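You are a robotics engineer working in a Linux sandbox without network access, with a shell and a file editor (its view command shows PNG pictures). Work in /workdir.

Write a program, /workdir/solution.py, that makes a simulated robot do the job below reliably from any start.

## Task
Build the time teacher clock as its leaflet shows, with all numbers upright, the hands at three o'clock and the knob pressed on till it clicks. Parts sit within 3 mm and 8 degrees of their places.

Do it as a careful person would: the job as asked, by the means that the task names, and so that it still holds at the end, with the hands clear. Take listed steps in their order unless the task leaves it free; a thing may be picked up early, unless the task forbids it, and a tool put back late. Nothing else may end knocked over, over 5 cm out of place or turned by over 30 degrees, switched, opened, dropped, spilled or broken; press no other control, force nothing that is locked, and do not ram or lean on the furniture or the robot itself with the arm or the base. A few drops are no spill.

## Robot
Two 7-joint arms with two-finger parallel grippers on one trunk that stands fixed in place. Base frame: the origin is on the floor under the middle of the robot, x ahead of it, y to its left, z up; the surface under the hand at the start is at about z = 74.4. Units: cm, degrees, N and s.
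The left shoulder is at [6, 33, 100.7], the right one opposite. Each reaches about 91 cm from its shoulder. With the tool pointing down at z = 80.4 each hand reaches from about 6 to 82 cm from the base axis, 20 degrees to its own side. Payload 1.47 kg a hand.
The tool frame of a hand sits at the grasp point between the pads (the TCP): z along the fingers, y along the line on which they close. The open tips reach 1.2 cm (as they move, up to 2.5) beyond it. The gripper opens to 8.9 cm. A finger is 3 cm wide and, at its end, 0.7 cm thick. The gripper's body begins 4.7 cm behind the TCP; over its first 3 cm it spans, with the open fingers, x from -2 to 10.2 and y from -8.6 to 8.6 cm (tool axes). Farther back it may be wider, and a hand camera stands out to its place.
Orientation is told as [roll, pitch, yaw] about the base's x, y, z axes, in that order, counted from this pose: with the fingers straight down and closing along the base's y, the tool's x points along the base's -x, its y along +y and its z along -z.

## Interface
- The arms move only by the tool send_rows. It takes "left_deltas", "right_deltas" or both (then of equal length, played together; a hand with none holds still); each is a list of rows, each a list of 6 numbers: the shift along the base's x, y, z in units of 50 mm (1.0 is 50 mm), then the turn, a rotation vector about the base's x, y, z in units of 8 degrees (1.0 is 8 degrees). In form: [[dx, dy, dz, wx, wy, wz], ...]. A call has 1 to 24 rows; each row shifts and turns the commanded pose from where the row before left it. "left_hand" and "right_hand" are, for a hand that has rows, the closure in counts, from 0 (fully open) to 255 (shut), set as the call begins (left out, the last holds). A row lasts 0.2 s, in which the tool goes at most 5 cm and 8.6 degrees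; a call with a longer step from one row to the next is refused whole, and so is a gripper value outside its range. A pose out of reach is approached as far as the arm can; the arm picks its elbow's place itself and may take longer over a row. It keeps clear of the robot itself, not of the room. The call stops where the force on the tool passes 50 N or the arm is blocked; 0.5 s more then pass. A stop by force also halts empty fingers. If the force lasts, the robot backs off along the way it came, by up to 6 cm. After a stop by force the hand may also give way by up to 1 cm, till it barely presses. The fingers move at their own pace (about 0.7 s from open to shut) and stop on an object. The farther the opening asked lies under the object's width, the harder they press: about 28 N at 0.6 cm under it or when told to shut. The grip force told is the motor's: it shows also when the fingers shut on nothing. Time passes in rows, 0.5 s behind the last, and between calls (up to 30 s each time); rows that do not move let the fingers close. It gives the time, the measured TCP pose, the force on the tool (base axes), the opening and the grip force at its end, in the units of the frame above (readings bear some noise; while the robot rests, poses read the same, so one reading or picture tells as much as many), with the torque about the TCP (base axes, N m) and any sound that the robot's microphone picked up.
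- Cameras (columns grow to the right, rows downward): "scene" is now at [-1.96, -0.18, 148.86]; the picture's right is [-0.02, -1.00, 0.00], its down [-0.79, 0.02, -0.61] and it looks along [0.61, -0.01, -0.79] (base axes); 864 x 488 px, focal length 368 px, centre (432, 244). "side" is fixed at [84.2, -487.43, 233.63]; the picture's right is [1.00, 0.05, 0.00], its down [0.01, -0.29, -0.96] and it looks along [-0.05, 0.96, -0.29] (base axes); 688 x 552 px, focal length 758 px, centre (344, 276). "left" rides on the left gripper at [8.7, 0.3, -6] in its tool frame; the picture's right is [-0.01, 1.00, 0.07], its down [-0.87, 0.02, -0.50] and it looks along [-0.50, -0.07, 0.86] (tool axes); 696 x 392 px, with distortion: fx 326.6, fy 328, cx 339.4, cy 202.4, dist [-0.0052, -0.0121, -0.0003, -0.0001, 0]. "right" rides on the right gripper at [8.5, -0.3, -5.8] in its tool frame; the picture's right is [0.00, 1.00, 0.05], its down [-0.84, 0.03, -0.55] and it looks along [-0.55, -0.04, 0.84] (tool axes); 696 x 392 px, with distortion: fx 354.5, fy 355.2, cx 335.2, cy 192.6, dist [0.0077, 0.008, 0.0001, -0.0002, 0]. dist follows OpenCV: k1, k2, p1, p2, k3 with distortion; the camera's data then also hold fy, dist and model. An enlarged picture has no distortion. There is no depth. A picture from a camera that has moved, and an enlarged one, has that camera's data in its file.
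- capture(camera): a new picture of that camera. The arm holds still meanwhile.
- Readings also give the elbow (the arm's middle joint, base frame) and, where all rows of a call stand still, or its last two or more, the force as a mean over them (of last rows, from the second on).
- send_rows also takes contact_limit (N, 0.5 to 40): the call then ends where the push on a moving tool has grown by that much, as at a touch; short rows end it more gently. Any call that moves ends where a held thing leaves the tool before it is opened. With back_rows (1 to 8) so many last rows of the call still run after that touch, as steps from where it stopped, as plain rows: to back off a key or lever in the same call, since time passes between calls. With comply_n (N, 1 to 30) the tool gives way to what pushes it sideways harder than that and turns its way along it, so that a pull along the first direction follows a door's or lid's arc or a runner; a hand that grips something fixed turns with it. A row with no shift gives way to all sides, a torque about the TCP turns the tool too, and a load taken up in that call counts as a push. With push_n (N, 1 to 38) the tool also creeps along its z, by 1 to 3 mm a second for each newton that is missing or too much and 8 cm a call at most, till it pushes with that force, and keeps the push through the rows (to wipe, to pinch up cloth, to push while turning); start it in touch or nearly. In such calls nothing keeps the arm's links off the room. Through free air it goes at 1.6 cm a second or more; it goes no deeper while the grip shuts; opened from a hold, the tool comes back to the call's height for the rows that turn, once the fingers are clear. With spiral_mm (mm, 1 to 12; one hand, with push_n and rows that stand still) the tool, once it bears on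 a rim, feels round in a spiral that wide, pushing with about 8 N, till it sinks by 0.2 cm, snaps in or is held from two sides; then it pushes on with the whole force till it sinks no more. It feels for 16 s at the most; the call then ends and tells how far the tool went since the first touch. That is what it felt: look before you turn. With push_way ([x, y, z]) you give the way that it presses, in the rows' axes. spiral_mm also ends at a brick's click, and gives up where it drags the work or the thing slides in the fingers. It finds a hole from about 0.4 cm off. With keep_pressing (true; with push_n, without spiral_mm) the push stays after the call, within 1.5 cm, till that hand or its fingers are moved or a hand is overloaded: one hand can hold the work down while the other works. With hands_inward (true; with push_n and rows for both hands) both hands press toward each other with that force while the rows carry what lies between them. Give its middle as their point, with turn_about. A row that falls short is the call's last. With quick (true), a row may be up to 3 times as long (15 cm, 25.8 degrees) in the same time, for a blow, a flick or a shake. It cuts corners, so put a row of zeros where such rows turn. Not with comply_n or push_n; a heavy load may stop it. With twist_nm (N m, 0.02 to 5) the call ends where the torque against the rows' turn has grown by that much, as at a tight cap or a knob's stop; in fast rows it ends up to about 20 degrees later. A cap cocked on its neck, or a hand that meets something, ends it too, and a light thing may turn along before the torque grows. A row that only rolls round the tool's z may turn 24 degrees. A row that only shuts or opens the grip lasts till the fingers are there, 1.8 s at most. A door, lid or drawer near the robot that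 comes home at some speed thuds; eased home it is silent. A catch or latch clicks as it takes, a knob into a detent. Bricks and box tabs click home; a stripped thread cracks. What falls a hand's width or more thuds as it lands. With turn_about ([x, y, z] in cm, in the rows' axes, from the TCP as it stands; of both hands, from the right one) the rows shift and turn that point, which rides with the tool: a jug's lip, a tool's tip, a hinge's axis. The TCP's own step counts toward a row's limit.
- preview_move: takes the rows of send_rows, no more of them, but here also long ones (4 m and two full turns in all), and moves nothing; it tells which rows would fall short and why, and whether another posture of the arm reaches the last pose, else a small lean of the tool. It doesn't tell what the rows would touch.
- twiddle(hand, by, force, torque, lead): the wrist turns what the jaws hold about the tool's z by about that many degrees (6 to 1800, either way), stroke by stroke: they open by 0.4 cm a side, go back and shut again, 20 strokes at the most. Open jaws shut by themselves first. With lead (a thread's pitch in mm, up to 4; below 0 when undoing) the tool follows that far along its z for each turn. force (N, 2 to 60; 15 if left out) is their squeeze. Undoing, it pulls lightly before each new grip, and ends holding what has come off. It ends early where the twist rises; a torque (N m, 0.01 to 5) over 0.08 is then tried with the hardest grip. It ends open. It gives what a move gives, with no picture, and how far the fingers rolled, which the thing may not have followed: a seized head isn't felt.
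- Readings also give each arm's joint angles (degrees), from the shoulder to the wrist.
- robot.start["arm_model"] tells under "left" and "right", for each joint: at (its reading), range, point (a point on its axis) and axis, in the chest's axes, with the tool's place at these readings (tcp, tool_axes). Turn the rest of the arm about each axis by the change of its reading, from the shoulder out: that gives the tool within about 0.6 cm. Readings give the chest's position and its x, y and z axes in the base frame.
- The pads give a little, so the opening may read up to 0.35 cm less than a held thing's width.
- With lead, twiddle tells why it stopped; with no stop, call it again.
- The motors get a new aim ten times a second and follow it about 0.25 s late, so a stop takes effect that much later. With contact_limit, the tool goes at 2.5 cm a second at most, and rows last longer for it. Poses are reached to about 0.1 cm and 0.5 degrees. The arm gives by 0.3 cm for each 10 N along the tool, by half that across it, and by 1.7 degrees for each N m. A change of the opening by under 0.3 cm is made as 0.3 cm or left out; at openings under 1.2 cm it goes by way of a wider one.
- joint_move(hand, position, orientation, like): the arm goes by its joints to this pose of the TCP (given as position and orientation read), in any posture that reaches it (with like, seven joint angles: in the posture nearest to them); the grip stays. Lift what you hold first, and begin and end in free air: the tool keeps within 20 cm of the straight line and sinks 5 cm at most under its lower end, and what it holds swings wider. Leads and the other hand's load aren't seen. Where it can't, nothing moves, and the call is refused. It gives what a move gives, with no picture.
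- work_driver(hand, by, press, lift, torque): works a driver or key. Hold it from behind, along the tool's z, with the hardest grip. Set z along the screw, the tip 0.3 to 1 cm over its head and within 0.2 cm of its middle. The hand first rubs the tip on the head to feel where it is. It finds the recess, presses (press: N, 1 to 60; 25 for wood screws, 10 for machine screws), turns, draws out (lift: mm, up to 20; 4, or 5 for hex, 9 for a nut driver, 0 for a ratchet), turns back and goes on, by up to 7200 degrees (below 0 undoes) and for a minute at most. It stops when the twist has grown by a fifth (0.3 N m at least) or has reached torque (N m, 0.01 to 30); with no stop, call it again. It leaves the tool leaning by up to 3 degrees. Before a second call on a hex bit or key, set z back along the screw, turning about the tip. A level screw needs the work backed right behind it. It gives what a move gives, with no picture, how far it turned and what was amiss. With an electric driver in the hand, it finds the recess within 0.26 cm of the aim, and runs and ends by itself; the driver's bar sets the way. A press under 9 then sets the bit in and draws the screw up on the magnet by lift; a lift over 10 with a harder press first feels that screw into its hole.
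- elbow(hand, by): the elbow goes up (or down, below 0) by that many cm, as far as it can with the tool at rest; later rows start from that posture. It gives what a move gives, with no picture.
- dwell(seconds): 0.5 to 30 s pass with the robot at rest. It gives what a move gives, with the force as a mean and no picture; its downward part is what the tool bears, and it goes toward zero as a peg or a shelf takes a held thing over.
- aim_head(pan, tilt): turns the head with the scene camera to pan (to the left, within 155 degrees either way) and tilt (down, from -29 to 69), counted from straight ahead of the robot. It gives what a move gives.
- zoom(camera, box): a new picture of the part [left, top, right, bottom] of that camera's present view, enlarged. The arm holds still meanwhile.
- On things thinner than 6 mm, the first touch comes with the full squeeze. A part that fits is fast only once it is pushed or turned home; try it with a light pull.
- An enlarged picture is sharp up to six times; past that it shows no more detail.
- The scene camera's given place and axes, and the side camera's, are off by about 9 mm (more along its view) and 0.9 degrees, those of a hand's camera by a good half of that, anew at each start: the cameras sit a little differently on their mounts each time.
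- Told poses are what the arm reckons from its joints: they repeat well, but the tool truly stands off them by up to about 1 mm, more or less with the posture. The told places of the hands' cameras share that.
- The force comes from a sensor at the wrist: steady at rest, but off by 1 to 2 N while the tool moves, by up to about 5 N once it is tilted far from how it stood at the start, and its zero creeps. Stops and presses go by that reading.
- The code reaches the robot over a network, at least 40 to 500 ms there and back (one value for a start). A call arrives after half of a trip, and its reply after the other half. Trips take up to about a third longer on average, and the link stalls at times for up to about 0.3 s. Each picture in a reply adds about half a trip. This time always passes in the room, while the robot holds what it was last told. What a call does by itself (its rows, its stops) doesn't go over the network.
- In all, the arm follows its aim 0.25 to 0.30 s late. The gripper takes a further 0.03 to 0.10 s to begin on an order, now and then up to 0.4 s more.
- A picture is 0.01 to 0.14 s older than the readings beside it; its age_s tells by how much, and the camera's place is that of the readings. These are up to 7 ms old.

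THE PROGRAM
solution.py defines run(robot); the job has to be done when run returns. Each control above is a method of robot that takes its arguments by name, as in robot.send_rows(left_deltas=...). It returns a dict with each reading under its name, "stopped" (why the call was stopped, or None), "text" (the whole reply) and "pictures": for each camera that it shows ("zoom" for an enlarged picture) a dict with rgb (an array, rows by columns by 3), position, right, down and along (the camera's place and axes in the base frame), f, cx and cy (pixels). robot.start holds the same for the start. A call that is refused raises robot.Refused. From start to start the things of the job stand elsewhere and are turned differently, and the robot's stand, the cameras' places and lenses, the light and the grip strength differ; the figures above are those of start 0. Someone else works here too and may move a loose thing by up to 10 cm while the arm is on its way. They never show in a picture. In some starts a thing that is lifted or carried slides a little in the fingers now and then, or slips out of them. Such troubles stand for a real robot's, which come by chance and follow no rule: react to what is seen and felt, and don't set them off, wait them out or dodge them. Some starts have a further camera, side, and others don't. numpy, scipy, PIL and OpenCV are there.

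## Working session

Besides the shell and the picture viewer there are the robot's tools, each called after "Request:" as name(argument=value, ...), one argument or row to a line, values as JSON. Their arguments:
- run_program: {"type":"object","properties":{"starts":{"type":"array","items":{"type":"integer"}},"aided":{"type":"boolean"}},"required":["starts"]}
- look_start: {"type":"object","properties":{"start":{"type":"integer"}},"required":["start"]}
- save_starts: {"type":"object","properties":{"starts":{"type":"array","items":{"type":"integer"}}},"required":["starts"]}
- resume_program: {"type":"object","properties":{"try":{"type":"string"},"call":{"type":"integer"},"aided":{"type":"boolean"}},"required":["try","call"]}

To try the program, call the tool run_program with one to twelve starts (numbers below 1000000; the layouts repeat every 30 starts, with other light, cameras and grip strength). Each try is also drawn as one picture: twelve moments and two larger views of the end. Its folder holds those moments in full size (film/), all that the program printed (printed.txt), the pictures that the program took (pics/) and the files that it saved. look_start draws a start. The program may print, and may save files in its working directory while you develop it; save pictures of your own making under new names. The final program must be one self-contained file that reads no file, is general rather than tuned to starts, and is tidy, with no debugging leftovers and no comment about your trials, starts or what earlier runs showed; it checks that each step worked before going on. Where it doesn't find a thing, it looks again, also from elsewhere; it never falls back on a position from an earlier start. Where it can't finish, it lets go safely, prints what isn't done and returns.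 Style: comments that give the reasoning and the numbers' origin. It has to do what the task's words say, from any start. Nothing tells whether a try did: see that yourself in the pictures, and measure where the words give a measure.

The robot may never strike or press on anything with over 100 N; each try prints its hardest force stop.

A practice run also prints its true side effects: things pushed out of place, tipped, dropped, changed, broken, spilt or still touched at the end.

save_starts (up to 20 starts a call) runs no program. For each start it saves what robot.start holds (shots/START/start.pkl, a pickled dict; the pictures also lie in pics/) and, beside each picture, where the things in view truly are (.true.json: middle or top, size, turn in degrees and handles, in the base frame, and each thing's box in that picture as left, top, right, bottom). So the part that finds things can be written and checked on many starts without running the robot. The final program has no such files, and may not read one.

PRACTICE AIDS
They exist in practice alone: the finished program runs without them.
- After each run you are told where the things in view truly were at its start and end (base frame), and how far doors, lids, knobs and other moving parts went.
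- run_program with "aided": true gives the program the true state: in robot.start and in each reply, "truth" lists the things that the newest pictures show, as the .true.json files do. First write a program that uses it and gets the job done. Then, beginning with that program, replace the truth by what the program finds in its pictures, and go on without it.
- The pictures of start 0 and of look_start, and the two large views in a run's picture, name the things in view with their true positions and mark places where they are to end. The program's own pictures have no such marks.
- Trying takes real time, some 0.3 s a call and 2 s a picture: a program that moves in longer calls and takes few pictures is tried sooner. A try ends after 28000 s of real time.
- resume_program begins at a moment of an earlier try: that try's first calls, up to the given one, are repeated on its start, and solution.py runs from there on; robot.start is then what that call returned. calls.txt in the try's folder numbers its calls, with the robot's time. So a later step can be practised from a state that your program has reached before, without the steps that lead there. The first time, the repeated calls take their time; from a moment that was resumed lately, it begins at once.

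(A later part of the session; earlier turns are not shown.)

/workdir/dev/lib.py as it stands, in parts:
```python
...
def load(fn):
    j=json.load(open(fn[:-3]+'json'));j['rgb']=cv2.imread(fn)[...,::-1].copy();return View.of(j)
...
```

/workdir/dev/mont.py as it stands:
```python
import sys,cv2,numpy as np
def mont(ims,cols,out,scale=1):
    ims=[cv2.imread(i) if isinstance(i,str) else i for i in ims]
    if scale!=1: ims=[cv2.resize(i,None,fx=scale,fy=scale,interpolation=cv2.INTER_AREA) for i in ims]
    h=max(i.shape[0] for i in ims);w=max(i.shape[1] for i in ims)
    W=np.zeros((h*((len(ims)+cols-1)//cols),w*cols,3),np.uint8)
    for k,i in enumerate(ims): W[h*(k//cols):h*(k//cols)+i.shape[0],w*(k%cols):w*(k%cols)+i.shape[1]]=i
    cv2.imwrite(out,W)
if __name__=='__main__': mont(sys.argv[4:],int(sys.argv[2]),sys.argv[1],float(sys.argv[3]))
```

```bash
cd /workdir && cat src/40_face.py dev/lib.py dev/base0.py dev/t_sv.py dev/t_close.py
```

```text
# --------------------------------------------------------------------------
# Seeing the clock face and the room
# --------------------------------------------------------------------------

def warmth(rgb):
    """Above 0 for wood and brick, below for the blue table top."""
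    colour = tint(rgb)
    return colour[..., 0] - colour[..., 2]


def disc(radius):
    return cv2.getStructuringElement(cv2.MORPH_ELLIPSE, (2 * radius + 1,) * 2)


def wooden_disc(view, z):
    """The middle of the warm round patch that has the face's size, on the level z."""
    grid = level_grid((58, 0, z), 52, 0.4)
    warm = (warmth(sample(view.rgb, view.project(grid))) > 0.03) & view.shows(grid)
    radius = norm(level_grid(0, FACE_RADIUS + 3, 0.4), axis=2)
    ring = (radius > FACE_RADIUS) & (radius < FACE_RADIUS + 3)
    inside = radius < FACE_RADIUS
    fit = cv2.filter2D(warm.astype(np.float32), -1, inside / inside.sum() - ring / ring.sum())
    if fit.max() < 0.4:
        raise Trouble("the clock face is not in sight")
    return grid[np.unravel_index(fit.argmax(), fit.shape)]


def face_by_pockets(view, face, turns, fitted, reach):
    """The face's pose to about 2 mm, from its rim, its pockets and the parts in them."""
    step, half = 0.15, FACE_RADIUS + 1
    grid = level_grid(face[:3, 3], half + reach, step)
    rgb, shown = blur(sample(view.rgb, view.project(grid)), 0.7), view.shows(grid)
    top = shown & (norm(grid - face[:3, 3], axis=2) < FACE_RADIUS) & (warmth(rgb) > 0.03)
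    if top.sum() < 500:
        return face
    wood = np.median(rgb[top], axis=0)
    bare = np.clip(1.5 - norm(rgb - wood, axis=2) / (0.25 * norm(wood)), 0, 1)
    bare = ((bare - 0.5) * shown * (rgb.sum(2) > 0.25 * wood.sum())).astype(np.float32)
    blank = (norm(level_grid(0, half, step), axis=2) < FACE_RADIUS).astype(np.float32)
    best = (-np.inf, face)
    for turn in turns:
        T, model = face @ spin(turn), blank.copy()
        shapes = [apply(part.home, at_height(part.outline, POCKET_DEPTH)) for part in BLOCKS]
        shapes += [apply(part.home, solid.corners) for part in fitted for solid in part.solids]
        for shape in shapes:
            flat = view.on_level(view.project(apply(T, shape)), face[2, 3]) - face[:3, 3]
            cells = np.round(flat[:, :2] / step).astype(np.int32) + len(model) // 2
            cv2.fillConvexPoly(model, cv2.convexHull(cells), 0)
        fit = cv2.matchTemplate(bare, model, cv2.TM_CCORR)
        if fit.max() > best[0]:
            row, column = np.array(np.unravel_index(fit.argmax(), fit.shape)) - len(fit) // 2
            best = (fit.max(), pose((column * step, row * step, 0)) @ T)
    return best[1]


def ticks_in(view, face):
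    """The printed ticks that show within 3 mm of their places: face points and pixels."""
    shade = blur(np.log(view.rgb.sum(2, dtype=np.float32) + 10), 0.6)
    step, play, points, pixels = 0.025, 12, [], []
    for minute in range(60):
        length, width = MINUTE_TICK if minute % 5 else HOUR_TICK
        out, side = heading(6 * minute), heading(6 * minute + 90)
        middle = out * (TICK_CIRCLE - length / 2)
        cells = round((length / 2 + 0.2) / step) + play
        along, across = np.arange(-cells, cells + 1) * step, np.arange(-10 - play, 11 + play) * step
        patch = apply(face, middle + along[:, None] * out + across[:, None, None] * side)
        if not view.shows(patch[play:-play, play:-play]).all():
            continue
        bar = np.outer(np.clip((width / 2 - abs(across[play:-play])) / step + 0.5, 0, 1),
                       np.clip((length / 2 - abs(along[play:-play])) / step + 0.5, 0, 1))
        bar = blur(-bar, max(0.7, 0.7 / view.pixels_per_cm(patch[0, 0]) / step))
        fit = cv2.matchTemplate(sample(shade, view.project(patch)), bar, cv2.TM_CCOEFF_NORMED)
        row, column = np.unravel_index(fit.argmax(), fit.shape)
        if fit.max() > 0.65 and 0 < min(row, column) and max(row, column) < 2 * play:
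            shift = (out * (column - play + summit(*fit[row, column - 1:column + 2]))
                     + side * (row - play + summit(*fit[row - 1:row + 2, column])))
            points.append(middle)
            pixels.append(view.project(apply(face, middle + step * shift)))
    return np.reshape(points, (-1, 3)), np.reshape(pixels, (-1, 2))


def summit(before, top, after):
    """Where the parabola through three samples peaks, counted from the middle one."""
    return 0.5 * (before - after) / (before - 2 * top + after - 1e-9)


@dataclass
class TickFit:
    pose: np.ndarray
    points: np.ndarray
    pixels: np.ndarray


def face_by_ticks(view, guess, slack):
    """The face's pose to about 0.1 mm, with the ticks that agree; None if too few do."""
    face = guess
    for _ in range(3):
        points, pixels = ticks_in(view, face)
        if len(points) < 8:
            return None

        def misfit(x):
            seen = view.project(apply(guess @ pose(x[:3], x[3:]), points))
            return np.r_[np.arcsinh(3 * (seen - pixels)).ravel() / 3, x / slack]

        x = least_squares(misfit, np.zeros(6)).x
        face = guess @ pose(x[:3], x[3:])
    near = max(0.8, 0.04 * view.pixels_per_cm(face[:3, 3]))
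    good = norm(view.project(apply(face, points)) - pixels, axis=1) < near
    # Minute ticks alone would also agree with a face that is turned by a minute.
    hours = norm(points[good], axis=1) < TICK_CIRCLE - 0.35
    if good.sum() < max(8, 0.75 * len(points)) or hours.sum() < max(2, 0.12 * good.sum()):
        return None
    return TickFit(face, points[good], pixels[good])


class Room:
    """The table top, the wall along its left edge and the leaflet that leans on it."""

    def __init__(self, view, face):
        z = face[2, 3] - FACE_THICKNESS
        rgb = blur(view.rgb, 1)
        ring = face[:3, 3] + at_height(regular(90, FACE_RADIUS + 5), 0)
        table = np.median(sample(rgb, view.project(ring)[None])[0], axis=0)
        gain = rgb.sum(2) / table.sum()
        alike = (norm(tint(rgb) - tint(table), axis=2) < 0.035) & (gain > 0.55) & (gain < 1.4)
        top = self.patch(cv2.morphologyEx(alike.astype(np.uint8), cv2.MORPH_CLOSE, disc(2)))
        self.top = view.on_level(cv2.convexHull(top)[:, 0], z)[:, :2]

        # The wall is taken to rise from the longest side of the top that faces left.
        sides = np.roll(self.top, -1, 0) - self.top
        inward = side_normals(self.top)
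        inward *= np.sign(((self.top.mean(0) - self.top) * inward).sum(1, keepdims=True))
        left = np.argmax(norm(sides, axis=1) * (inward[:, 1] < -0.85))
        self.wall_point, self.wall_normal = self.top[left], inward[left]

        # The leaflet is the large pale patch behind the middle of the table.
        rows, columns = np.indices(gain.shape)
        spots = view.on_level(np.dstack([columns, rows]), z)
        behind = (spots[..., 0] > 55) & (abs(spots[..., 1]) < 0.55 * spots[..., 0])
        white = np.percentile(rgb.min(2)[behind], 97)
        pale = (view.rgb.min(2) > (white + table.min()) / 2 + 5) & behind
        sheet = self.patch(cv2.morphologyEx(pale.astype(np.uint8), cv2.MORPH_CLOSE, disc(2)))[:, 0]
        feet = view.on_level([sheet[np.argmax(sheet @ (way, 0.6))] for way in (-1, 1)], z)
        self.leaflet_width = norm(feet[1] - feet[0])
        self.leaflet = pose(feet.mean(0), (0, 0, bearing(feet[0] - feet[1]) - 90))
        self.sheet = sheet

    @staticmethod
    def patch(mask):
        mask = cv2.morphologyEx(mask, cv2.MORPH_OPEN, np.ones((3, 3), np.uint8))
        outlines = cv2.findContours(mask, cv2.RETR_EXTERNAL, cv2.CHAIN_APPROX_NONE)[0]
        if not outlines:
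            raise Trouble("the table or the leaflet is not in sight")
        return max(outlines, key=cv2.contourArea)


import glob,pickle,json,sys,time
sys.path.insert(0,'/workdir/dev')
from mont import mont
for f in sorted(glob.glob('/workdir/src/[1-8]*.py')): exec(compile(open(f).read(),f,'exec'))
np.set_printoptions(suppress=True,linewidth=200,precision=3)
TN=[f'number {n} block' for n in 'one two three four five six seven eight nine ten eleven twelve'.split()]+['short clock hand','long clock hand','centre knob']
BYN=dict(zip(TN,PARTS))
def true_pose(t):
    T=pose(t['centre'][:2]+[t['foot_top_z'][0]],(0,0,t['yaw']))
    if 'hand' in t['name']: T=T@pose((0,1.2-t['size'][1]/2,0))
    if 'face' in t['name']: T=raised(T,2)
    return T
def truth(s):
    d={}
    for f in glob.glob(f'/workdir/shots/{s}/pics/*.true.json'):
        for t in json.load(open(f))['things']: d[t['name']]=t
    return d
def load(fn):
    j=json.load(open(fn[:-3]+'json'));j['rgb']=cv2.imread(fn)[...,::-1].copy();return View.of(j)
def draw(v,part,T,size=260):
    w=v.around(apply(T,part.middle),part.radius+.5,1000);k=size/max(w.size)
    im=cv2.resize(w.rgb,None,fx=k,fy=k,interpolation=cv2.INTER_LINEAR)[...,::-1].astype(np.uint8).copy()
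    E=np.vstack([s.silhouette(apply(inverse(T),v.eye)) for s in part.solids]+[part.mark_edges])
    for u in (w.project(apply(T,E[:,0]))+.5)*k-.5: cv2.circle(im,tuple(np.round(u).astype(int).tolist()),0,(0,255,0))
    return im
import numpy as np, pickle, json
from scipy.spatial.transform import Rotation as Rot
from scipy.optimize import least_squares
np.set_printoptions(suppress=True,linewidth=200)
R0=np.diag([-1.,1.,-1.])
def tool_R(rpy): return Rot.from_euler('xyz',rpy,degrees=True).as_matrix()@R0
def rpy_of(R): return Rot.from_matrix(R@R0).as_euler('xyz',degrees=True)
class Arm:
    def __init__(s,robot,side):
        s.robot=robot;s.side=side;s.r=robot.start;s.m=robot.start['arm_model'][side]
        s.chest=np.array(robot.start['chest position'])
    def g(s,k): return np.array(s.r[s.side+'_'+k])
    @property
    def p(s): return s.g('position')
    @property
    def R(s): return tool_R(s.g('orientation'))
    def fk(s,q):
        m=s.m;R=np.eye(3);t=np.zeros(3)
        for a,p,d in zip(m['axis'],m['point'],np.radians(np.array(q)-m['at'])):
            Rj=Rot.from_rotvec(np.array(a)*d).as_matrix();p=np.array(p)
            t=t+R@(p-Rj@p);R=R@Rj
        return R@m['tcp']+t+s.chest,R@np.array(m['tool_axes']).T
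    def ik(s,p,R):
        sh=np.array(s.m['point'][0]);d=np.array(p)-sh
        head=np.degrees(np.arctan2(d[1],d[0]));sg=s.m['axis'][0][2]
        yaw=rpy_of(R)[2]
        q7=(sg*(head-yaw)+180+180)%360-180
        def f(x):
            pp,RR=s.fk(np.insert(x,2,0))
            return np.r_[pp-p,30*Rot.from_matrix(RR@R.T).as_rotvec()]
        o=least_squares(f,[sg*head,20,100,0,60,q7])
        return np.insert(o.x,2,0),np.linalg.norm(o.fun)
    def jm(s,p,rpy):
        q,e=s.ik(p,tool_R(rpy))
        t=s.r['time_s']
        try:
            s.r=s.robot.joint_move(hand=s.side,position=list(map(float,p)),orientation=list(map(float,rpy)),like=list(map(float,q)))
        except s.robot.Refused as ex:
            print('REFUSED',p,rpy,q.round(),ex);return False
        print('jm',np.round(p,2),rpy,'like',q.round(),round(e,2),'->',s.st());return True
    def st(s): return f"t{s.r['time_s']} p{s.p} o{s.g('orientation')} q{s.g('joint angles')} el{s.g('elbow')} F{s.g('force')} gap{s.g('finger_gap')} gf{s.g('finger_force')} {s.r['stopped']}"
    def line(s,p,R=None,step=3,hand=None,**kw):
        d=np.array(p)-s.p;w=np.zeros(3) if R is None else Rot.from_matrix(R@s.R.T).as_rotvec(degrees=True)
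        n=max(1,int(np.ceil(max(np.linalg.norm(d)/step,np.linalg.norm(w)/8))))
        rows=[list(np.r_[d/5,w/8]/n)]*n
        if hand is not None: kw[s.side+'_hand']=hand
        for i in range(0,n,24):
            s.r=s.robot.send_rows(**{s.side+'_deltas':rows[i:i+24]},**kw)
            if s.r['stopped']:break
        print('line',np.round(p,2),'->',s.st())
    def grip(s,c):
        s.r=s.robot.send_rows(**{s.side+'_deltas':[[0]*6],s.side+'_hand':c});print('grip',c,s.st())
from lib import *
ims=[]
for s in [0,2,3,5,6,7,8,9,11,15,16,19]:
    v=load(f'../data/sv{s}.png');full=load(f'../data/full{s}.png');TR=truth(s);t0=time.time()
    F=face_by_pockets(v,pose(wooden_disc(v,76.4)),np.arange(0,360,1.5),[],2.5)
    r=face_by_ticks(v,F,(3,3,3,1,1,10));Ft=true_pose(TR['wooden clock face'])
    print(s,len(r.points),r.pose[:3,3]-Ft[:3,3],round(wrap(yaw_of(r.pose)-yaw_of(Ft)),1),round(tilt_of(r.pose),1),round(time.time()-t0,1))
    v.camera=full.camera=Ft@inverse(r.pose)@v.camera
    R=Room(full,Ft);z=Ft[2,3]-2
    tp=[R.sheet[np.argmax(R.sheet@(w,-1))] for w in(-1,1)]
    h=min(np.arange(15,40,.1),key=lambda h:abs(norm(np.diff(full.on_level(tp,z+h),axis=0))-R.leaflet_width))
    print('   wall y@50',(R.wall_point[1]-(50-R.wall_point[0])*R.wall_normal[0]/R.wall_normal[1]).round(1),bearing(R.wall_normal).round(1),'leaflet',R.leaflet[:2,3],yaw_of(R.leaflet).round(1),R.leaflet_width.round(1),'top',h.round(1),apply(inverse(R.leaflet),full.on_level(tp,z+26.6))[:,:2].ravel().round(1))
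    im=full.rgb[...,::-1].copy();cv2.polylines(im,[full.project(at_height(R.top,z)).astype(np.int32),R.sheet],True,(0,255,0));ims.append(im)
mont(ims,4,'../pics/a.png',.45)
from lib import *
ims=[];tops={}
for n,rgb,f,c,C,t,z in pickle.load(open('../data/close.pkl','rb')):
    v=View(rgb,f,c,C);p=BYN[n];T=true_pose(t);T[2,3]=z;t0=time.time()
    S=sightings(v,p,T[:3,3],2.5);s=S[0];dt=time.time()-t0
    a=match(v,p,s.pose,(3,3,3,.01,.01,40));b=match(v,p,s.pose,IN_JAWS)
    print(p.name[:12],len(S),f'{dt:.2f}s {s.score:.2f}',s.pose[:3,3]-T[:3,3],round(wrap(yaw_of(s.pose)-t['yaw']),1),f'| {a.score:.2f} z{a.pose[2,3]-z:.3f} | z{b.pose[2,3]-z:.3f} tilt{tilt_of(b.pose):.1f}')
    ims.append(draw(v,p,a.pose))
    if p.kind=='block': tops.setdefault(PARTS.index(p)+1,[]).append(sample(rgb,v.project(apply(a.pose,level_grid((0,0,2.2),2,.01)[::-1]))))
mont([np.mean(tops[h],0).astype(np.uint8)[...,::-1] for h in range(1,13)],6,'../pics/b.png',.6)
pickle.dump(tops,open('../data/tops2.pkl','wb'))
```

View /workdir/start0/pics/000_scene.png

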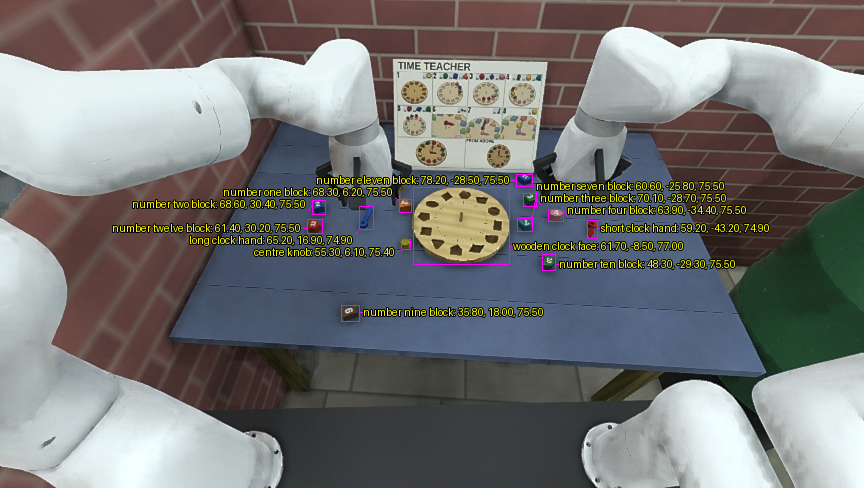

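```bash
cd /workdir && cat solution.py | sed -n '45,200p'; cat dev/mont.py; cat dev/m2.py; ls shots/0 shots/0/pics; python3 -c "
import pickle
s=pickle.load(open('shots/0/start.pkl','rb'))
for k,v in s.items():
    if k=='pictures':
        for c,p in v.items(): print(c,{a:(b if a!='rgb' else b.shape) for a,b in p.items()})
    else: print(k,repr(v)[:1500])
"; cat shots/0/pics/000_scene.true.json | head -c 1500
```

```text
        rows=[list(np.r_[d/5,w/8]/n)]*n
        if hand is not None: kw[s.side+'_hand']=hand
        for i in range(0,n,24):
            s.r=s.robot.send_rows(**{s.side+'_deltas':rows[i:i+24]},**kw)
            if s.r['stopped']:break
        print('line',np.round(p,2),'->',s.st())
    def grip(s,c):
        s.r=s.robot.send_rows(**{s.side+'_deltas':[[0]*6],s.side+'_hand':c});print('grip',c,s.st())
LOG=[]
def run(robot):
    import builtins
    arms={s:Arm(robot,s) for s in('left','right')}
    T={t['name']:t for t in robot.start['truth']}
    park={'left':([24,31,116],[0,0,10]),'right':([24,-31,116],[0,0,-10])}
    for s,A in arms.items():
        pic=robot.start['pictures'][s]
        A.cp=A.R.T@(pic['position']-A.p);A.cR=A.R.T@np.c_[pic['right'],pic['down'],pic['along']];A.pic=pic
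        A.jm(*park[s])
    def view(A,c,yaw,pitch,dist,half,tag):
        R=tool_R([0,pitch,yaw]);p=c-R@A.cR[:,2]*dist-R@A.cp
        if A.jm(p,[0,pitch,yaw]):
            h=min(196,A.pic['f']*half/dist);w=h*696/392
            cx,cy=(A.pic['cx'],A.pic['cy']) if h<180 else (348,196)
            r=robot.zoom(camera=A.side,box=[int(cx-w),int(cy-h),int(cx+w),int(cy+h)])
            LOG.append((tag,A.side,yaw,pitch,r['pictures']['zoom']))
    F=np.array(T['wooden clock face']['centre']);F[2]-=0.6
    A=arms['left']
    for yaw,pitch,d in [(0,15,[4,0,0]),(60,0,[0,4,0]),(120,35,[-4,0,0]),(180,0,[0,-4,0]),(240,35,[3,3,0]),(280,-5,[0,0,0])]:
        view(A,F+d,yaw,pitch,24,20,'face')
    for n in ['number eight block','number five block','number eleven block','number six block','short clock hand']:
        t=T[n];c=np.array(t['centre']);c[2]=t['foot_top_z'][1]
        A.line(A.p+[0,0,8])
        view(A,c,150,33,15,3.5 if 'hand' in n else 2.6,n);view(A,c,60,-15,16,3 if 'hand' in n else 2.6,n)
    A.line(A.p+[0,0,8]);A.grip(190)
    for d,z in [([-3.5,3,0],0),([-13,12,0],-2)]:
        A.jm(F+d+[0,0,8],[0,0,50]);A.line(F+d+[0,0,z+3.5]);A.line(F+d+[0,0,z+1],step=.1,contact_limit=3);A.line(F+d+[0,0,8])
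    A.jm([45,10,92],[0,0,90])
    B=arms['right'];B.jm([45,-25,108],[0,-57,90]);robot.capture(camera='right')
    A.jm([45,10,92],[0,0,180]);robot.capture(camera='right')
    for pan in (80,150,-90):
        robot.aim_head(pan=pan,tilt=30);robot.capture(camera='scene')
    pickle.dump((T,LOG),open('log2.pkl','wb'))
    print(' '*2000)
import sys,cv2,numpy as np
def mont(ims,cols,out,scale=1):
    ims=[cv2.imread(i) if isinstance(i,str) else i for i in ims]
    if scale!=1: ims=[cv2.resize(i,None,fx=scale,fy=scale,interpolation=cv2.INTER_AREA) for i in ims]
    h=max(i.shape[0] for i in ims);w=max(i.shape[1] for i in ims)
    W=np.zeros((h*((len(ims)+cols-1)//cols),w*cols,3),np.uint8)
    for k,i in enumerate(ims): W[h*(k//cols):h*(k//cols)+i.shape[0],w*(k%cols):w*(k%cols)+i.shape[1]]=i
    cv2.imwrite(out,W)
if __name__=='__main__': mont(sys.argv[4:],int(sys.argv[2]),sys.argv[1],float(sys.argv[3]))
from m1 import *
CAL=pickle.load(open('../data/cal0.pkl','rb'))
for v,l in zip(V,L): v.T=v.told@CAL[l[1]][0]
def reg(n,a,b=None,ph=0):
    t=np.radians(ph+360/n*np.arange(n));return np.c_[a*np.cos(t),(b or a)*np.sin(t)]
NAMES='one two three four five six seven eight nine ten eleven twelve'.split()
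def grid(im,half,res):
    im=np.ascontiguousarray(im[...,::-1])
    for k in np.arange(-2,2.1,.5):
        for j in np.arange(-2,2.1,.5):
            cv2.drawMarker(im,(int(round((half+k)*res)),int(round((half+j)*res))),(0,0,0) if k or j else (0,0,255),0,5)
    return im
if __name__=='__main__':
    ims=[]
    for h in range(1,13):
        v=V[27+h];F=CAL['right'][1]
        for it in range(2):
            o=ticks(v,F,0.15);C=np.array([a[1] for a in o]);U=np.array([a[2] for a in o])
            if len(o)<3:break
            r=least_squares(lambda x:np.r_[(v.proj(ap(F@pose(x[:3],x[3]),C))-U).ravel(),x*[1,1,5,10]],np.zeros(4),loss='cauchy',f_scale=.5);F=F@pose(r.x[:3],r.x[3])
        a=np.radians(90-30*h);print(h,len(o),F[:3,3]-CAL['right'][1][:3,3])
        ims.append(grid(v.rect(F@pose([9.8*np.cos(a),9.8*np.sin(a),0]),2.4,80),2.4,80))
    mont(ims,4,'../pics/a.png')
shots/0:
pics
start.pkl

shots/0/pics:
000_left.json
000_left.png
000_left.true.json
000_right.json
000_right.png
000_right.true.json
000_scene.json
000_scene.png
000_scene.true.json
000_side.json
000_side.png
000_side.true.json
stopped None
text 'time_s: 0.0\nleft_position: [48.58, 11.46, 99.13]\nleft_orientation: [0.0, 0.0, 0.0]\nleft_force: [0.0, 0.0, 0.0]\nleft_ft_torque: [0.0, 0.0, 0.0]\nleft_finger_gap: 8.88\nleft_finger_force: 0.1\nleft_joint angles: [22.5, 0.6, 4.4, 112.3, 0.0, 67.2, -153.1]\nleft_elbow: [10.89, 30.51, 129.9]\nright_position: [47.96, -27.29, 100.5]\nright_orientation: [0.1, 0.0, -0.2]\nright_force: [0.0, 0.0, 0.0]\nright_ft_torque: [0.0, 0.0, 0.0]\nright_finger_gap: 8.88\nright_finger_force: 0.1\nright_joint angles: [90.6, -36.3, -67.0, 119.4, -33.7, 78.7, -144.1]\nright_elbow: [11.01, -48.69, 125.48]\nchest position: [-0.0, 0.01, 100.7]\nchest axes: [[1.0, 0.0003, 0.0], [-0.0003, 1.0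, 0.0], [0.0, 0.0, 1.0]]\nhead pan, tilt: [-1.2, 52.5]'
time_s 0.0
left_position [48.58, 11.46, 99.13]
left_orientation [0.0, 0.0, 0.0]
left_force [0.0, 0.0, 0.0]
left_ft_torque [0.0, 0.0, 0.0]
left_finger_gap 8.88
left_finger_force 0.1
left_joint angles [22.5, 0.6, 4.4, 112.3, 0.0, 67.2, -153.1]
left_elbow [10.89, 30.51, 129.9]
right_position [47.96, -27.29, 100.5]
right_orientation [0.1, 0.0, -0.2]
right_force [0.0, 0.0, 0.0]
right_ft_torque [0.0, 0.0, 0.0]
right_finger_gap 8.88
right_finger_force 0.1
right_joint angles [90.6, -36.3, -67.0, 119.4, -33.7, 78.7, -144.1]
right_elbow [11.01, -48.69, 125.48]
chest position [-0.0, 0.01, 100.7]
chest axes [[1.0, 0.0003, 0.0], [-0.0003, 1.0, 0.0], [0.0, 0.0, 1.0]]
head pan, tilt [-1.2, 52.5]
scene {'position': array([ -1.96,  -0.18, 148.86]), 'right': array([-0.0208, -0.9998,  0.    ]), 'down': array([-0.7937,  0.0165, -0.6081]), 'along': array([ 0.608 , -0.0127, -0.7938]), 'f': 368.1, 'cx': 432.0, 'cy': 244.0, 'age_s': 0.07, 'rgb': (488, 864, 3)}
right {'position': array([ 39.37, -27.71, 106.2 ]), 'right': array([ 9.000e-04,  9.989e-01, -4.610e-02]), 'down': array([0.8359, 0.0246, 0.5483]), 'along': array([ 0.549 , -0.0391, -0.8349]), 'f': 354.5, 'cx': 335.2, 'cy': 192.6, 'fy': 355.2, 'dist': array([ 0.0077,  0.008 ,  0.0001, -0.0002,  0.    ]), 'model': 'radial', 'age_s': 0.09, 'rgb': (392, 696, 3)}
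left {'position': array([ 40.  ,  11.77, 105.15]), 'right': array([ 0.0126,  0.9974, -0.0709]), 'down': array([0.8651, 0.0246, 0.501 ]), 'along': array([ 0.5014, -0.0676, -0.8625]), 'f': 326.6, 'cx': 339.4, 'cy': 202.4, 'fy': 328.0, 'dist': array([-0.0052, -0.0121, -0.0003, -0.0001,  0.    ]), 'model': 'radial', 'age_s': 0.092, 'rgb': (392, 696, 3)}
side {'position': array([  84.2 , -487.43,  233.63]), 'right': array([0.9987, 0.05  , 0.    ]), 'down': array([ 0.0145, -0.2892, -0.9572]), 'along': array([-0.0479,  0.956 , -0.2895]), 'f': 758.3, 'cx': 344.0, 'cy': 276.0, 'age_s': 0.085, 'rgb': (552, 688, 3)}
arm_model {'left': {'at': [22.49, 0.55, 4.37, 112.26, -0.05, 67.17, -153.1], 'range': [[-175.0, 175.0], [-116.0, 118.0], [-175.0, 175.0], [-3.0, 181.0], [-175.0, 175.0], [-95.0, 178.0], [-175.0, 175.0]], 'point': [[6.0, 33.0, 0.0], [6.0, 33.0, 0.0], [6.26, 32.89, 29.3], [10.94, 30.52, 29.25], [41.79, 14.9, 23.11], [41.79, 14.9, 23.11], [48.57, 11.46, 13.41]], 'axis': [[0.0, 0.0, -1.0], [0.3825, 0.9239, 0.0], [-0.0089, 0.0037, -1.0], [0.4518, 0.8921, -0.0007], [-0.8222, 0.4167, 0.3878], [0.452, 0.892, 0.0], [-0.0002, 0.0001, 1.0]], 'slides': [False, False, False, False, False, False, False], 'tcp': [48.57, 11.46, -1.57], 'tool_axes': [[-1.0, -0.0004, -0.0002], [-0.0004, 1.0, -0.0001], [0.0002, -0.0001, -1.0]]}, 'right': {'at': [90.58, -36.32, -67.04, 119.45, -33.66, 78.72, -144.06], 'range': [[-175.0, 175.0], [-116.0, 118.0], [-175.0, 175.0], [-3.0, 181.0], [-175.0, 175.0], [-95.0, 178.0], [-175.0, 175.0]], 'point': [[6.0, -33.0, 0.0], [6.0, -33.0, 0.0], [6.18, -50.35, 23.61], [10.99, -48.65, 24.82], [41.79, -31.79, 24.46], [41.79, -31.79, 24.46], [47.96, -27.33, 14.77]], 'axis': [[0.0, 0.0, 1.0], [-0.9999, -0.0102, 0.0], [0.006, -0.5923, 0.8057], [-0.3976, 0.7379, 0.5454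], [0.796, 0.573, -0.1949], [-0.5839, 0.8118, 0.0021], [-0.0007, 0.0021, -1.0]], 'slides': [False, False, False, False, False, False, False], 'tcp': [47.95, -27.3, -0.21], 'tool_axes': [[-1.0, 0.0037, 0.0007], [0.0037, 1.0, 0.0021], [-0.0007, 0.0021, -1.0]]}}
{"time_s": 0.0, "things": [{"name": "wooden clock face", "centre": [61.7, -8.5, 77.0], "size": [25.6, 25.6, 5.2], "yaw": 80.0, "tilt": 0, "foot_top_z": [74.4, 79.6], "box": [413, 187, 509, 264]}, {"name": "number one block", "centre": [68.3, 6.2, 75.5], "size": [3.4, 2.9, 2.2], "yaw": 156.0, "tilt": 0, "foot_top_z": [74.4, 76.6], "box": [399, 199, 411, 212]}, {"name": "number two block", "centre": [68.6, 30.4, 75.5], "size": [2.7, 2.7, 2.2], "yaw": -70.0, "tilt": 0, "foot_top_z": [74.4, 76.6], "box": [312, 200, 325, 214]}, {"name": "number three block", "centre": [70.1, -28.7, 75.5], "size": [3.3, 3.2, 2.2], "yaw": -147.0, "tilt": 0, "foot_top_z": [74.4, 76.6], "box": [523, 193, 536, 206]}, {"name": "number four block", "centre": [63.9, -34.4, 75.5], "size": [3.6, 2.4, 2.2], "yaw": -98.0, "tilt": 0, "foot_top_z": [74.4, 76.6], "box": [548, 209, 563, 221]}, {"name": "number five block", "centre": [75.8, 22.0, 75.5], "size": [3.2, 3.8, 2.2], "yaw": 53.0, "tilt": 0, "foot_top_z": [74.4, 76.6]}, {"name": "number six block", "centre": [78.4, -38.3, 75.5], "size": [3.4, 2.9, 2.2], "yaw": 176.0, "tilt": 0, "foot_top_z": [74.4, 76.6]}, {"name": "number seven block", "centre": [60.6, -25.8, 75.5], "size": [3.4, 2.4, 2.2], "yaw": 104.0, "tilt": 0, "foot_top_z": [74.4, 76.6], "box": [517, 218, 532, 231]}, {"name": "number eight block", "centre": [76.5, 8.4, 75.5], "size": [3.0, 3.0, 2.2], "yaw": -48.0, "tilt": 0, "foot_top_z": [74.4, 76.6]}, {"name": "number nine block", "centre": [35.8
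```

```bash
cd /workdir && python3 dev/mont.py pics/a.png 2 1 data/065_right.png data/067_right.png; cat runs/007_start15/printed.txt | cut -c1-220 | sed -n '30,50p'; head -c 1200 runs/007_start15/calls.txt
```

```text
jm [43.2  6.8 83. ] [0, 0, 50] like [ 35.   9.   0. 131.   0.  40. -95.] 0.0 -> t74.3 p[43.17  6.85 82.99] o[-0.1  0.1 50.1] q[ 33.    9.1   2.1 130.7  -0.3  40.2 -94.6] el[ 14.09  27.49 128.81] F[-0.1 -0.1  0.2] gap2.29
line [43.2  6.8 76.5] -> t75.7 p[43.22  6.74 76.52] o[ 0.1  0.1 50.1] q[ 32.8  18.1   2.3 131.7  -1.2  30.3 -93.9] el[ 17.7   25.19 126.91] F[ 0.1 -0.2  0.1] gap2.29 gf0.1 None
line [43.2  6.8 74. ] -> t78.9 p[43.25  6.7  75.53] o[ 0.   0.1 50.1] q[ 32.8  19.6   2.3 131.7  -1.4  28.7 -93.7] el[ 18.29  24.8  126.52] F[ 0.2 -0.5  0.6] gap2.29 gf0.0 stopped in row 12 (left hand): the force on the 
line [43.2  6.8 83. ] -> t80.3 p[43.16  6.92 82.98] o[ 0.   0.1 50.1] q[ 31.7   9.    3.4 130.7  -0.6  40.3 -94.4] el[ 14.21  27.59 128.8 ] F[ 0.7 -0.3 -0.3] gap2.29 gf0.1 None
jm [45 10 92] [0, 0, 90] like [ 31.  -0.   0. 125.   0.  55. -59.] 0.0 -> t82.0 p[45.01 10.04 92.03] o[-0.3 -0.1 90.1] q[ 30.4  -0.3   0.2 125.3  -0.3  54.8 -59.1] el[ 10.42  30.41 130.02] F[ 0.3 -0.3  0. ] gap2.29 gf0.0
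jm [ 45 -25 108] [0, -57, 90] like [-18. -11.   0. 124.  53.  92.  61.] 0.0 -> t87.5 p[ 44.98 -25.04 107.98] o[  0.2 -56.9  89.9] q[-17.8 -11.2  -0.5 123.7  52.6  92.   61.4] el[  5.49 -32.89 130.51] F[ 0.  -0.6  0.2] ga
jm [45 10 92] [0, 0, 180] like [ 31.  -0.   0. 125.   0.  55.  31.] 0.0 -> t90.6 p[44.99 10.   92.  ] o[  0.1   0.  180. ] q[ 29.2  -0.2   1.3 125.3   0.1  54.8  30.4] el[ 10.42  30.41 130.02] F[0.4 0.  0.2] gap2.29 gf0.
                                                                                                                                                                                                                            
1 1.7 s joint_move
2 3.9 s joint_move
3 6.8 s joint_move
4 7.0 s zoom
5 9.3 s joint_move
6 9.6 s zoom
7 13.1 s joint_move
8 13.3 s zoom
9 16.0 s joint_move
10 16.2 s zoom
11 18.2 s joint_move
12 18.5 s zoom
13 20.2 s send_rows
14 26.1 s joint_move
15 26.3 s zoom
16 29.7 s joint_move
17 30.0 s zoom
18 31.5 s send_rows
19 34.2 s joint_move
20 34.5 s zoom
21 37.3 s joint_move
22 37.5 s zoom
23 39.2 s send_rows
24 42.3 s joint_move
25 42.6 s zoom
26 45.5 s joint_move
27 45.7 s zoom
28 47.3 s send_rows
29 50.2 s joint_move
30 50.5 s zoom
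31 53.5 s joint_move
32 53.7 s zoom
33 55.3 s send_rows
34 58.3 s joint_move
35 58.6 s zoom
36 61.2 s joint_move
37 61.5 s zoom
38 63.0 s send_rows
39 64.6 s send_rows
40 66.3 s joint_move
41 67.6 s send_rows
42 71.3 s send_rows
43 72.7 s send_rows
44 74.3 s joint_move
45 75.7 s send_rows
46 78.9 s send_rows
47 80.3 s send_rows
48 82.0 s joint_move
49 87.5 s joint_move
50 87.8 s capture
51 90.6 s joint_move
52 90.9 s capture
53 93.2 s aim_head
54 93.5 s capture
55 95.7 s aim_head
56 96.0 s capture
57 100.2 s aim_head
58 100.4 s capture
```

View /workdir/pics/a.png

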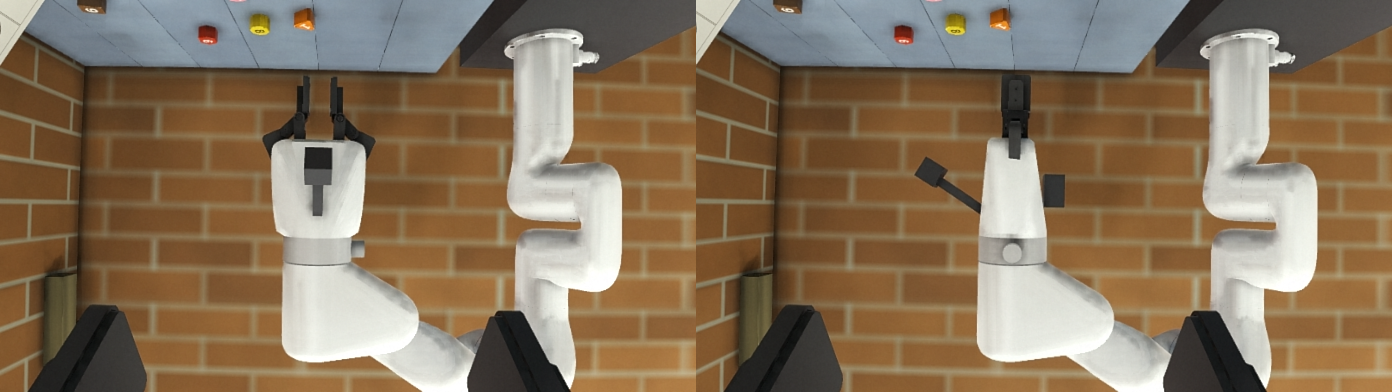

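```bash
cd /workdir && python3 -c "
import cv2,numpy as np
a=cv2.imread('data/065_right.png')[60:190,250:390];b=cv2.imread('data/067_right.png')[60:190,250:390]
im=np.hstack([a,b]);im=(255*(im/255.)**.55).astype(np.uint8)
cv2.imwrite('pics/a.png',cv2.resize(im,None,fx=4,fy=4,interpolation=cv2.INTER_CUBIC))"; cat data/065_right.json
```

```text
{"position": [44.95, -34.75, 104.16], "right": [-0.9988, -0.0457, -0.0194], "down": [-0.0206, 0.0268, 0.9994], "along": [-0.0452, 0.9986, -0.0277], "f": 399.8, "cx": 335.9, "cy": 197.0, "fy": 399.4, "dist": [-0.0496, 0.0118, -0.0006, 0.0005, 0], "model": "radial", "age_s": 0.041}
```

View /workdir/pics/a.png

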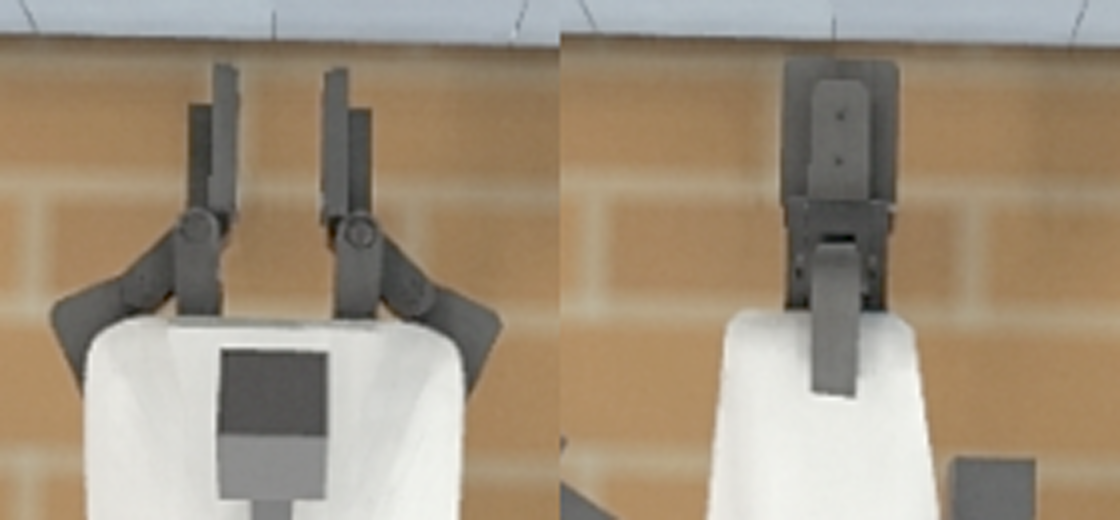

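```bash
cd /workdir && cat dev/stitch.py; ls runs/006_start0/pics; cat runs/006_start0/pics/00[4-7]*.json; python3 -c "
import cv2,glob
for f in sorted(glob.glob('runs/006_start0/pics/*.png'))+['data/sv0.png']: print(f,cv2.imread(f).shape)"; cat dev/m1.py | sed -n '20,60p'
```

```text
import glob,json,cv2,numpy as np,sys,os
for d in glob.glob('/workdir/runs/006_start*'):
    s=d.split('start')[-1]
    fs=sorted(glob.glob(d+'/pics/*_zoom.png'));J=[json.load(open(f[:-3]+'json')) for f in fs]
    f=J[0]['f'];cx=max(j['cx'] for j in J);cy=max(j['cy'] for j in J)
    W=np.zeros((int(cy-min(j['cy'] for j in J))+488,int(cx-min(j['cx'] for j in J))+864,3),np.uint8)
    for fn,j in zip(fs,J):
        k=f/j['f'];M=np.array([[k,0,cx-k*j['cx']],[0,k,cy-k*j['cy']]])
        cv2.warpAffine(cv2.imread(fn),M,W.shape[1::-1],W,borderMode=cv2.BORDER_TRANSPARENT)
    cv2.imwrite(f'/workdir/data/sv{s}.png',W);json.dump(dict(J[0],cx=cx,cy=cy),open(f'/workdir/data/sv{s}.json','w'))
    g=sorted(glob.glob(d+'/pics/*_scene.png'))[-1];os.system(f'cp {g} /workdir/data/full{s}.png; cp {g[:-3]}json /workdir/data/full{s}.json')
    print(s,W.shape,f,np.ptp([j['right']+j['along'] for j in J],axis=0).max())
000_left.json
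000_left.png
000_right.json
000_right.png
000_scene.json
000_scene.png
000_side.json
000_side.png
005_scene.json
005_scene.png
006_zoom.json
006_zoom.png
007_zoom.json
007_zoom.png
008_zoom.json
008_zoom.png
009_zoom.json
009_zoom.png
010_zoom.json
010_zoom.png
011_zoom.json
011_zoom.png
012_zoom.json
012_zoom.png
013_zoom.json
013_zoom.png
014_zoom.json
014_zoom.png
015_zoom.json
015_zoom.png
016_zoom.json
016_zoom.png
017_zoom.json
017_zoom.png
{"position": [-1.68, 0.0, 149.22], "right": [0.0003, -1.0, 0.0], "down": [-0.767, -0.0002, -0.6416], "along": [0.6416, 0.0002, -0.767], "f": 368.1, "cx": 432.0, "cy": 244.0, "age_s": 0.066}{"position": [-1.68, 0.0, 149.22], "right": [0.0003, -1.0, 0.0], "down": [-0.767, -0.0002, -0.6417], "along": [0.6417, 0.0002, -0.767], "f": 1832.8, "cx": 1465.3, "cy": 458.1, "age_s": 0.069}{"position": [-1.68, 0.0, 149.22], "right": [0.0003, -1.0, 0.0], "down": [-0.767, -0.0002, -0.6417], "along": [0.6417, 0.0002, -0.767], "f": 1832.8, "cx": 613.8, "cy": 458.1, "age_s": 0.095}runs/006_start0/pics/000_left.png (392, 696, 3)
runs/006_start0/pics/000_right.png (392, 696, 3)
runs/006_start0/pics/000_scene.png (488, 864, 3)
runs/006_start0/pics/000_side.png (552, 688, 3)
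runs/006_start0/pics/005_scene.png (488, 864, 3)
runs/006_start0/pics/006_zoom.png (488, 864, 3)
runs/006_start0/pics/007_zoom.png (488, 864, 3)
runs/006_start0/pics/008_zoom.png (488, 864, 3)
runs/006_start0/pics/009_zoom.png (488, 864, 3)
runs/006_start0/pics/010_zoom.png (488, 864, 3)
runs/006_start0/pics/011_zoom.png (488, 864, 3)
runs/006_start0/pics/012_zoom.png (488, 864, 3)
runs/006_start0/pics/013_zoom.png (488, 864, 3)
runs/006_start0/pics/014_zoom.png (488, 864, 3)
runs/006_start0/pics/015_zoom.png (488, 864, 3)
runs/006_start0/pics/016_zoom.png (488, 864, 3)
runs/006_start0/pics/017_zoom.png (488, 864, 3)
data/sv0.png (1444, 3418, 3)
        px=np.linalg.norm(P[0,0]-v.T[:3,3])/v.f
        tm=-np.outer(np.clip((wd/2-abs(t[n:-n]))/st+.5,0,1),np.clip((ln/2-abs(r[n:-n]))/st+.5,0,1)).astype(np.float32)
        tm=cv2.GaussianBlur(tm,(0,0),max(.7,0.7*px/st))
        m=cv2.matchTemplate(v.samp(P,g),tm,cv2.TM_CCOEFF_NORMED);y,x=np.unravel_index(m.argmax(),m.shape)
        if m.max()<0.7 or min(x,y)==0 or max(x,y)==2*n:continue
        sub=lambda a,b,c:0.5*(a-c)/(a-2*b+c)
        q=c+u*(x-n+sub(*m[y,x-1:x+2]))*st+w*(y-n+sub(*m[y-1:y+2,x]))*st
        out.append((k,c,v.proj(ap(F,q)),m.max()))
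    return out
if __name__=='__main__':
  F0=pose([61.7,-8.5,76.4],80);CAL={};FV={}
  for side in('left','right'):
    idx=[i for i,l in enumerate(L) if l[0]=='face' and l[1]==side];obs={}
    for i in idx:
        v=V[i];F=coarse(v,F0)
        for it in range(3):
            o=ticks(v,F);C=np.array([a[1] for a in o]);U=np.array([a[2] for a in o])
            r=least_squares(lambda x:(v.proj(ap(F@twist(x),C))-U).ravel(),np.zeros(6),loss='cauchy',f_scale=.5);F=F@twist(r.x)
        print(i,len(o),np.mean([a[3] for a in o]).round(2),r.fun.std().round(3),F[:3,3],Rot.from_matrix(F[:3,:3]).as_euler('xyz',degrees=True));obs[i]=(C,U,np.array([a[0]%5==0 for a in o]))
    def res(x):
        F=F0@pose(x[6:9],x[9])
        return np.concatenate([(V[i].proj(ap(F,C*(1+x[10]+x[11]*H)[:,None]),V[i].told@twist(x))-U).ravel() for i,(C,U,H) in obs.items()]+[[x[10]*W]])
    for W in (0,1e5):
        r=least_squares(res,np.zeros(12),loss='cauchy');print(side,r.x,r.fun.std())
    CAL[side]=(twist(r.x),F0@pose(r.x[6:9],r.x[9]))
    for i,(C,U,H) in obs.items():
        v=V[i];v.T=v.told@CAL[side][0];F=CAL[side][1]
        r=least_squares(lambda x:(v.proj(ap(F@pose(x[:3],x[3]),C))-U).ravel(),np.zeros(4),loss='cauchy',f_scale=.5);print('  ',i,r.x,r.fun.std().round(2))
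  pickle.dump(CAL,open('../data/cal0.pkl','wb'))
```

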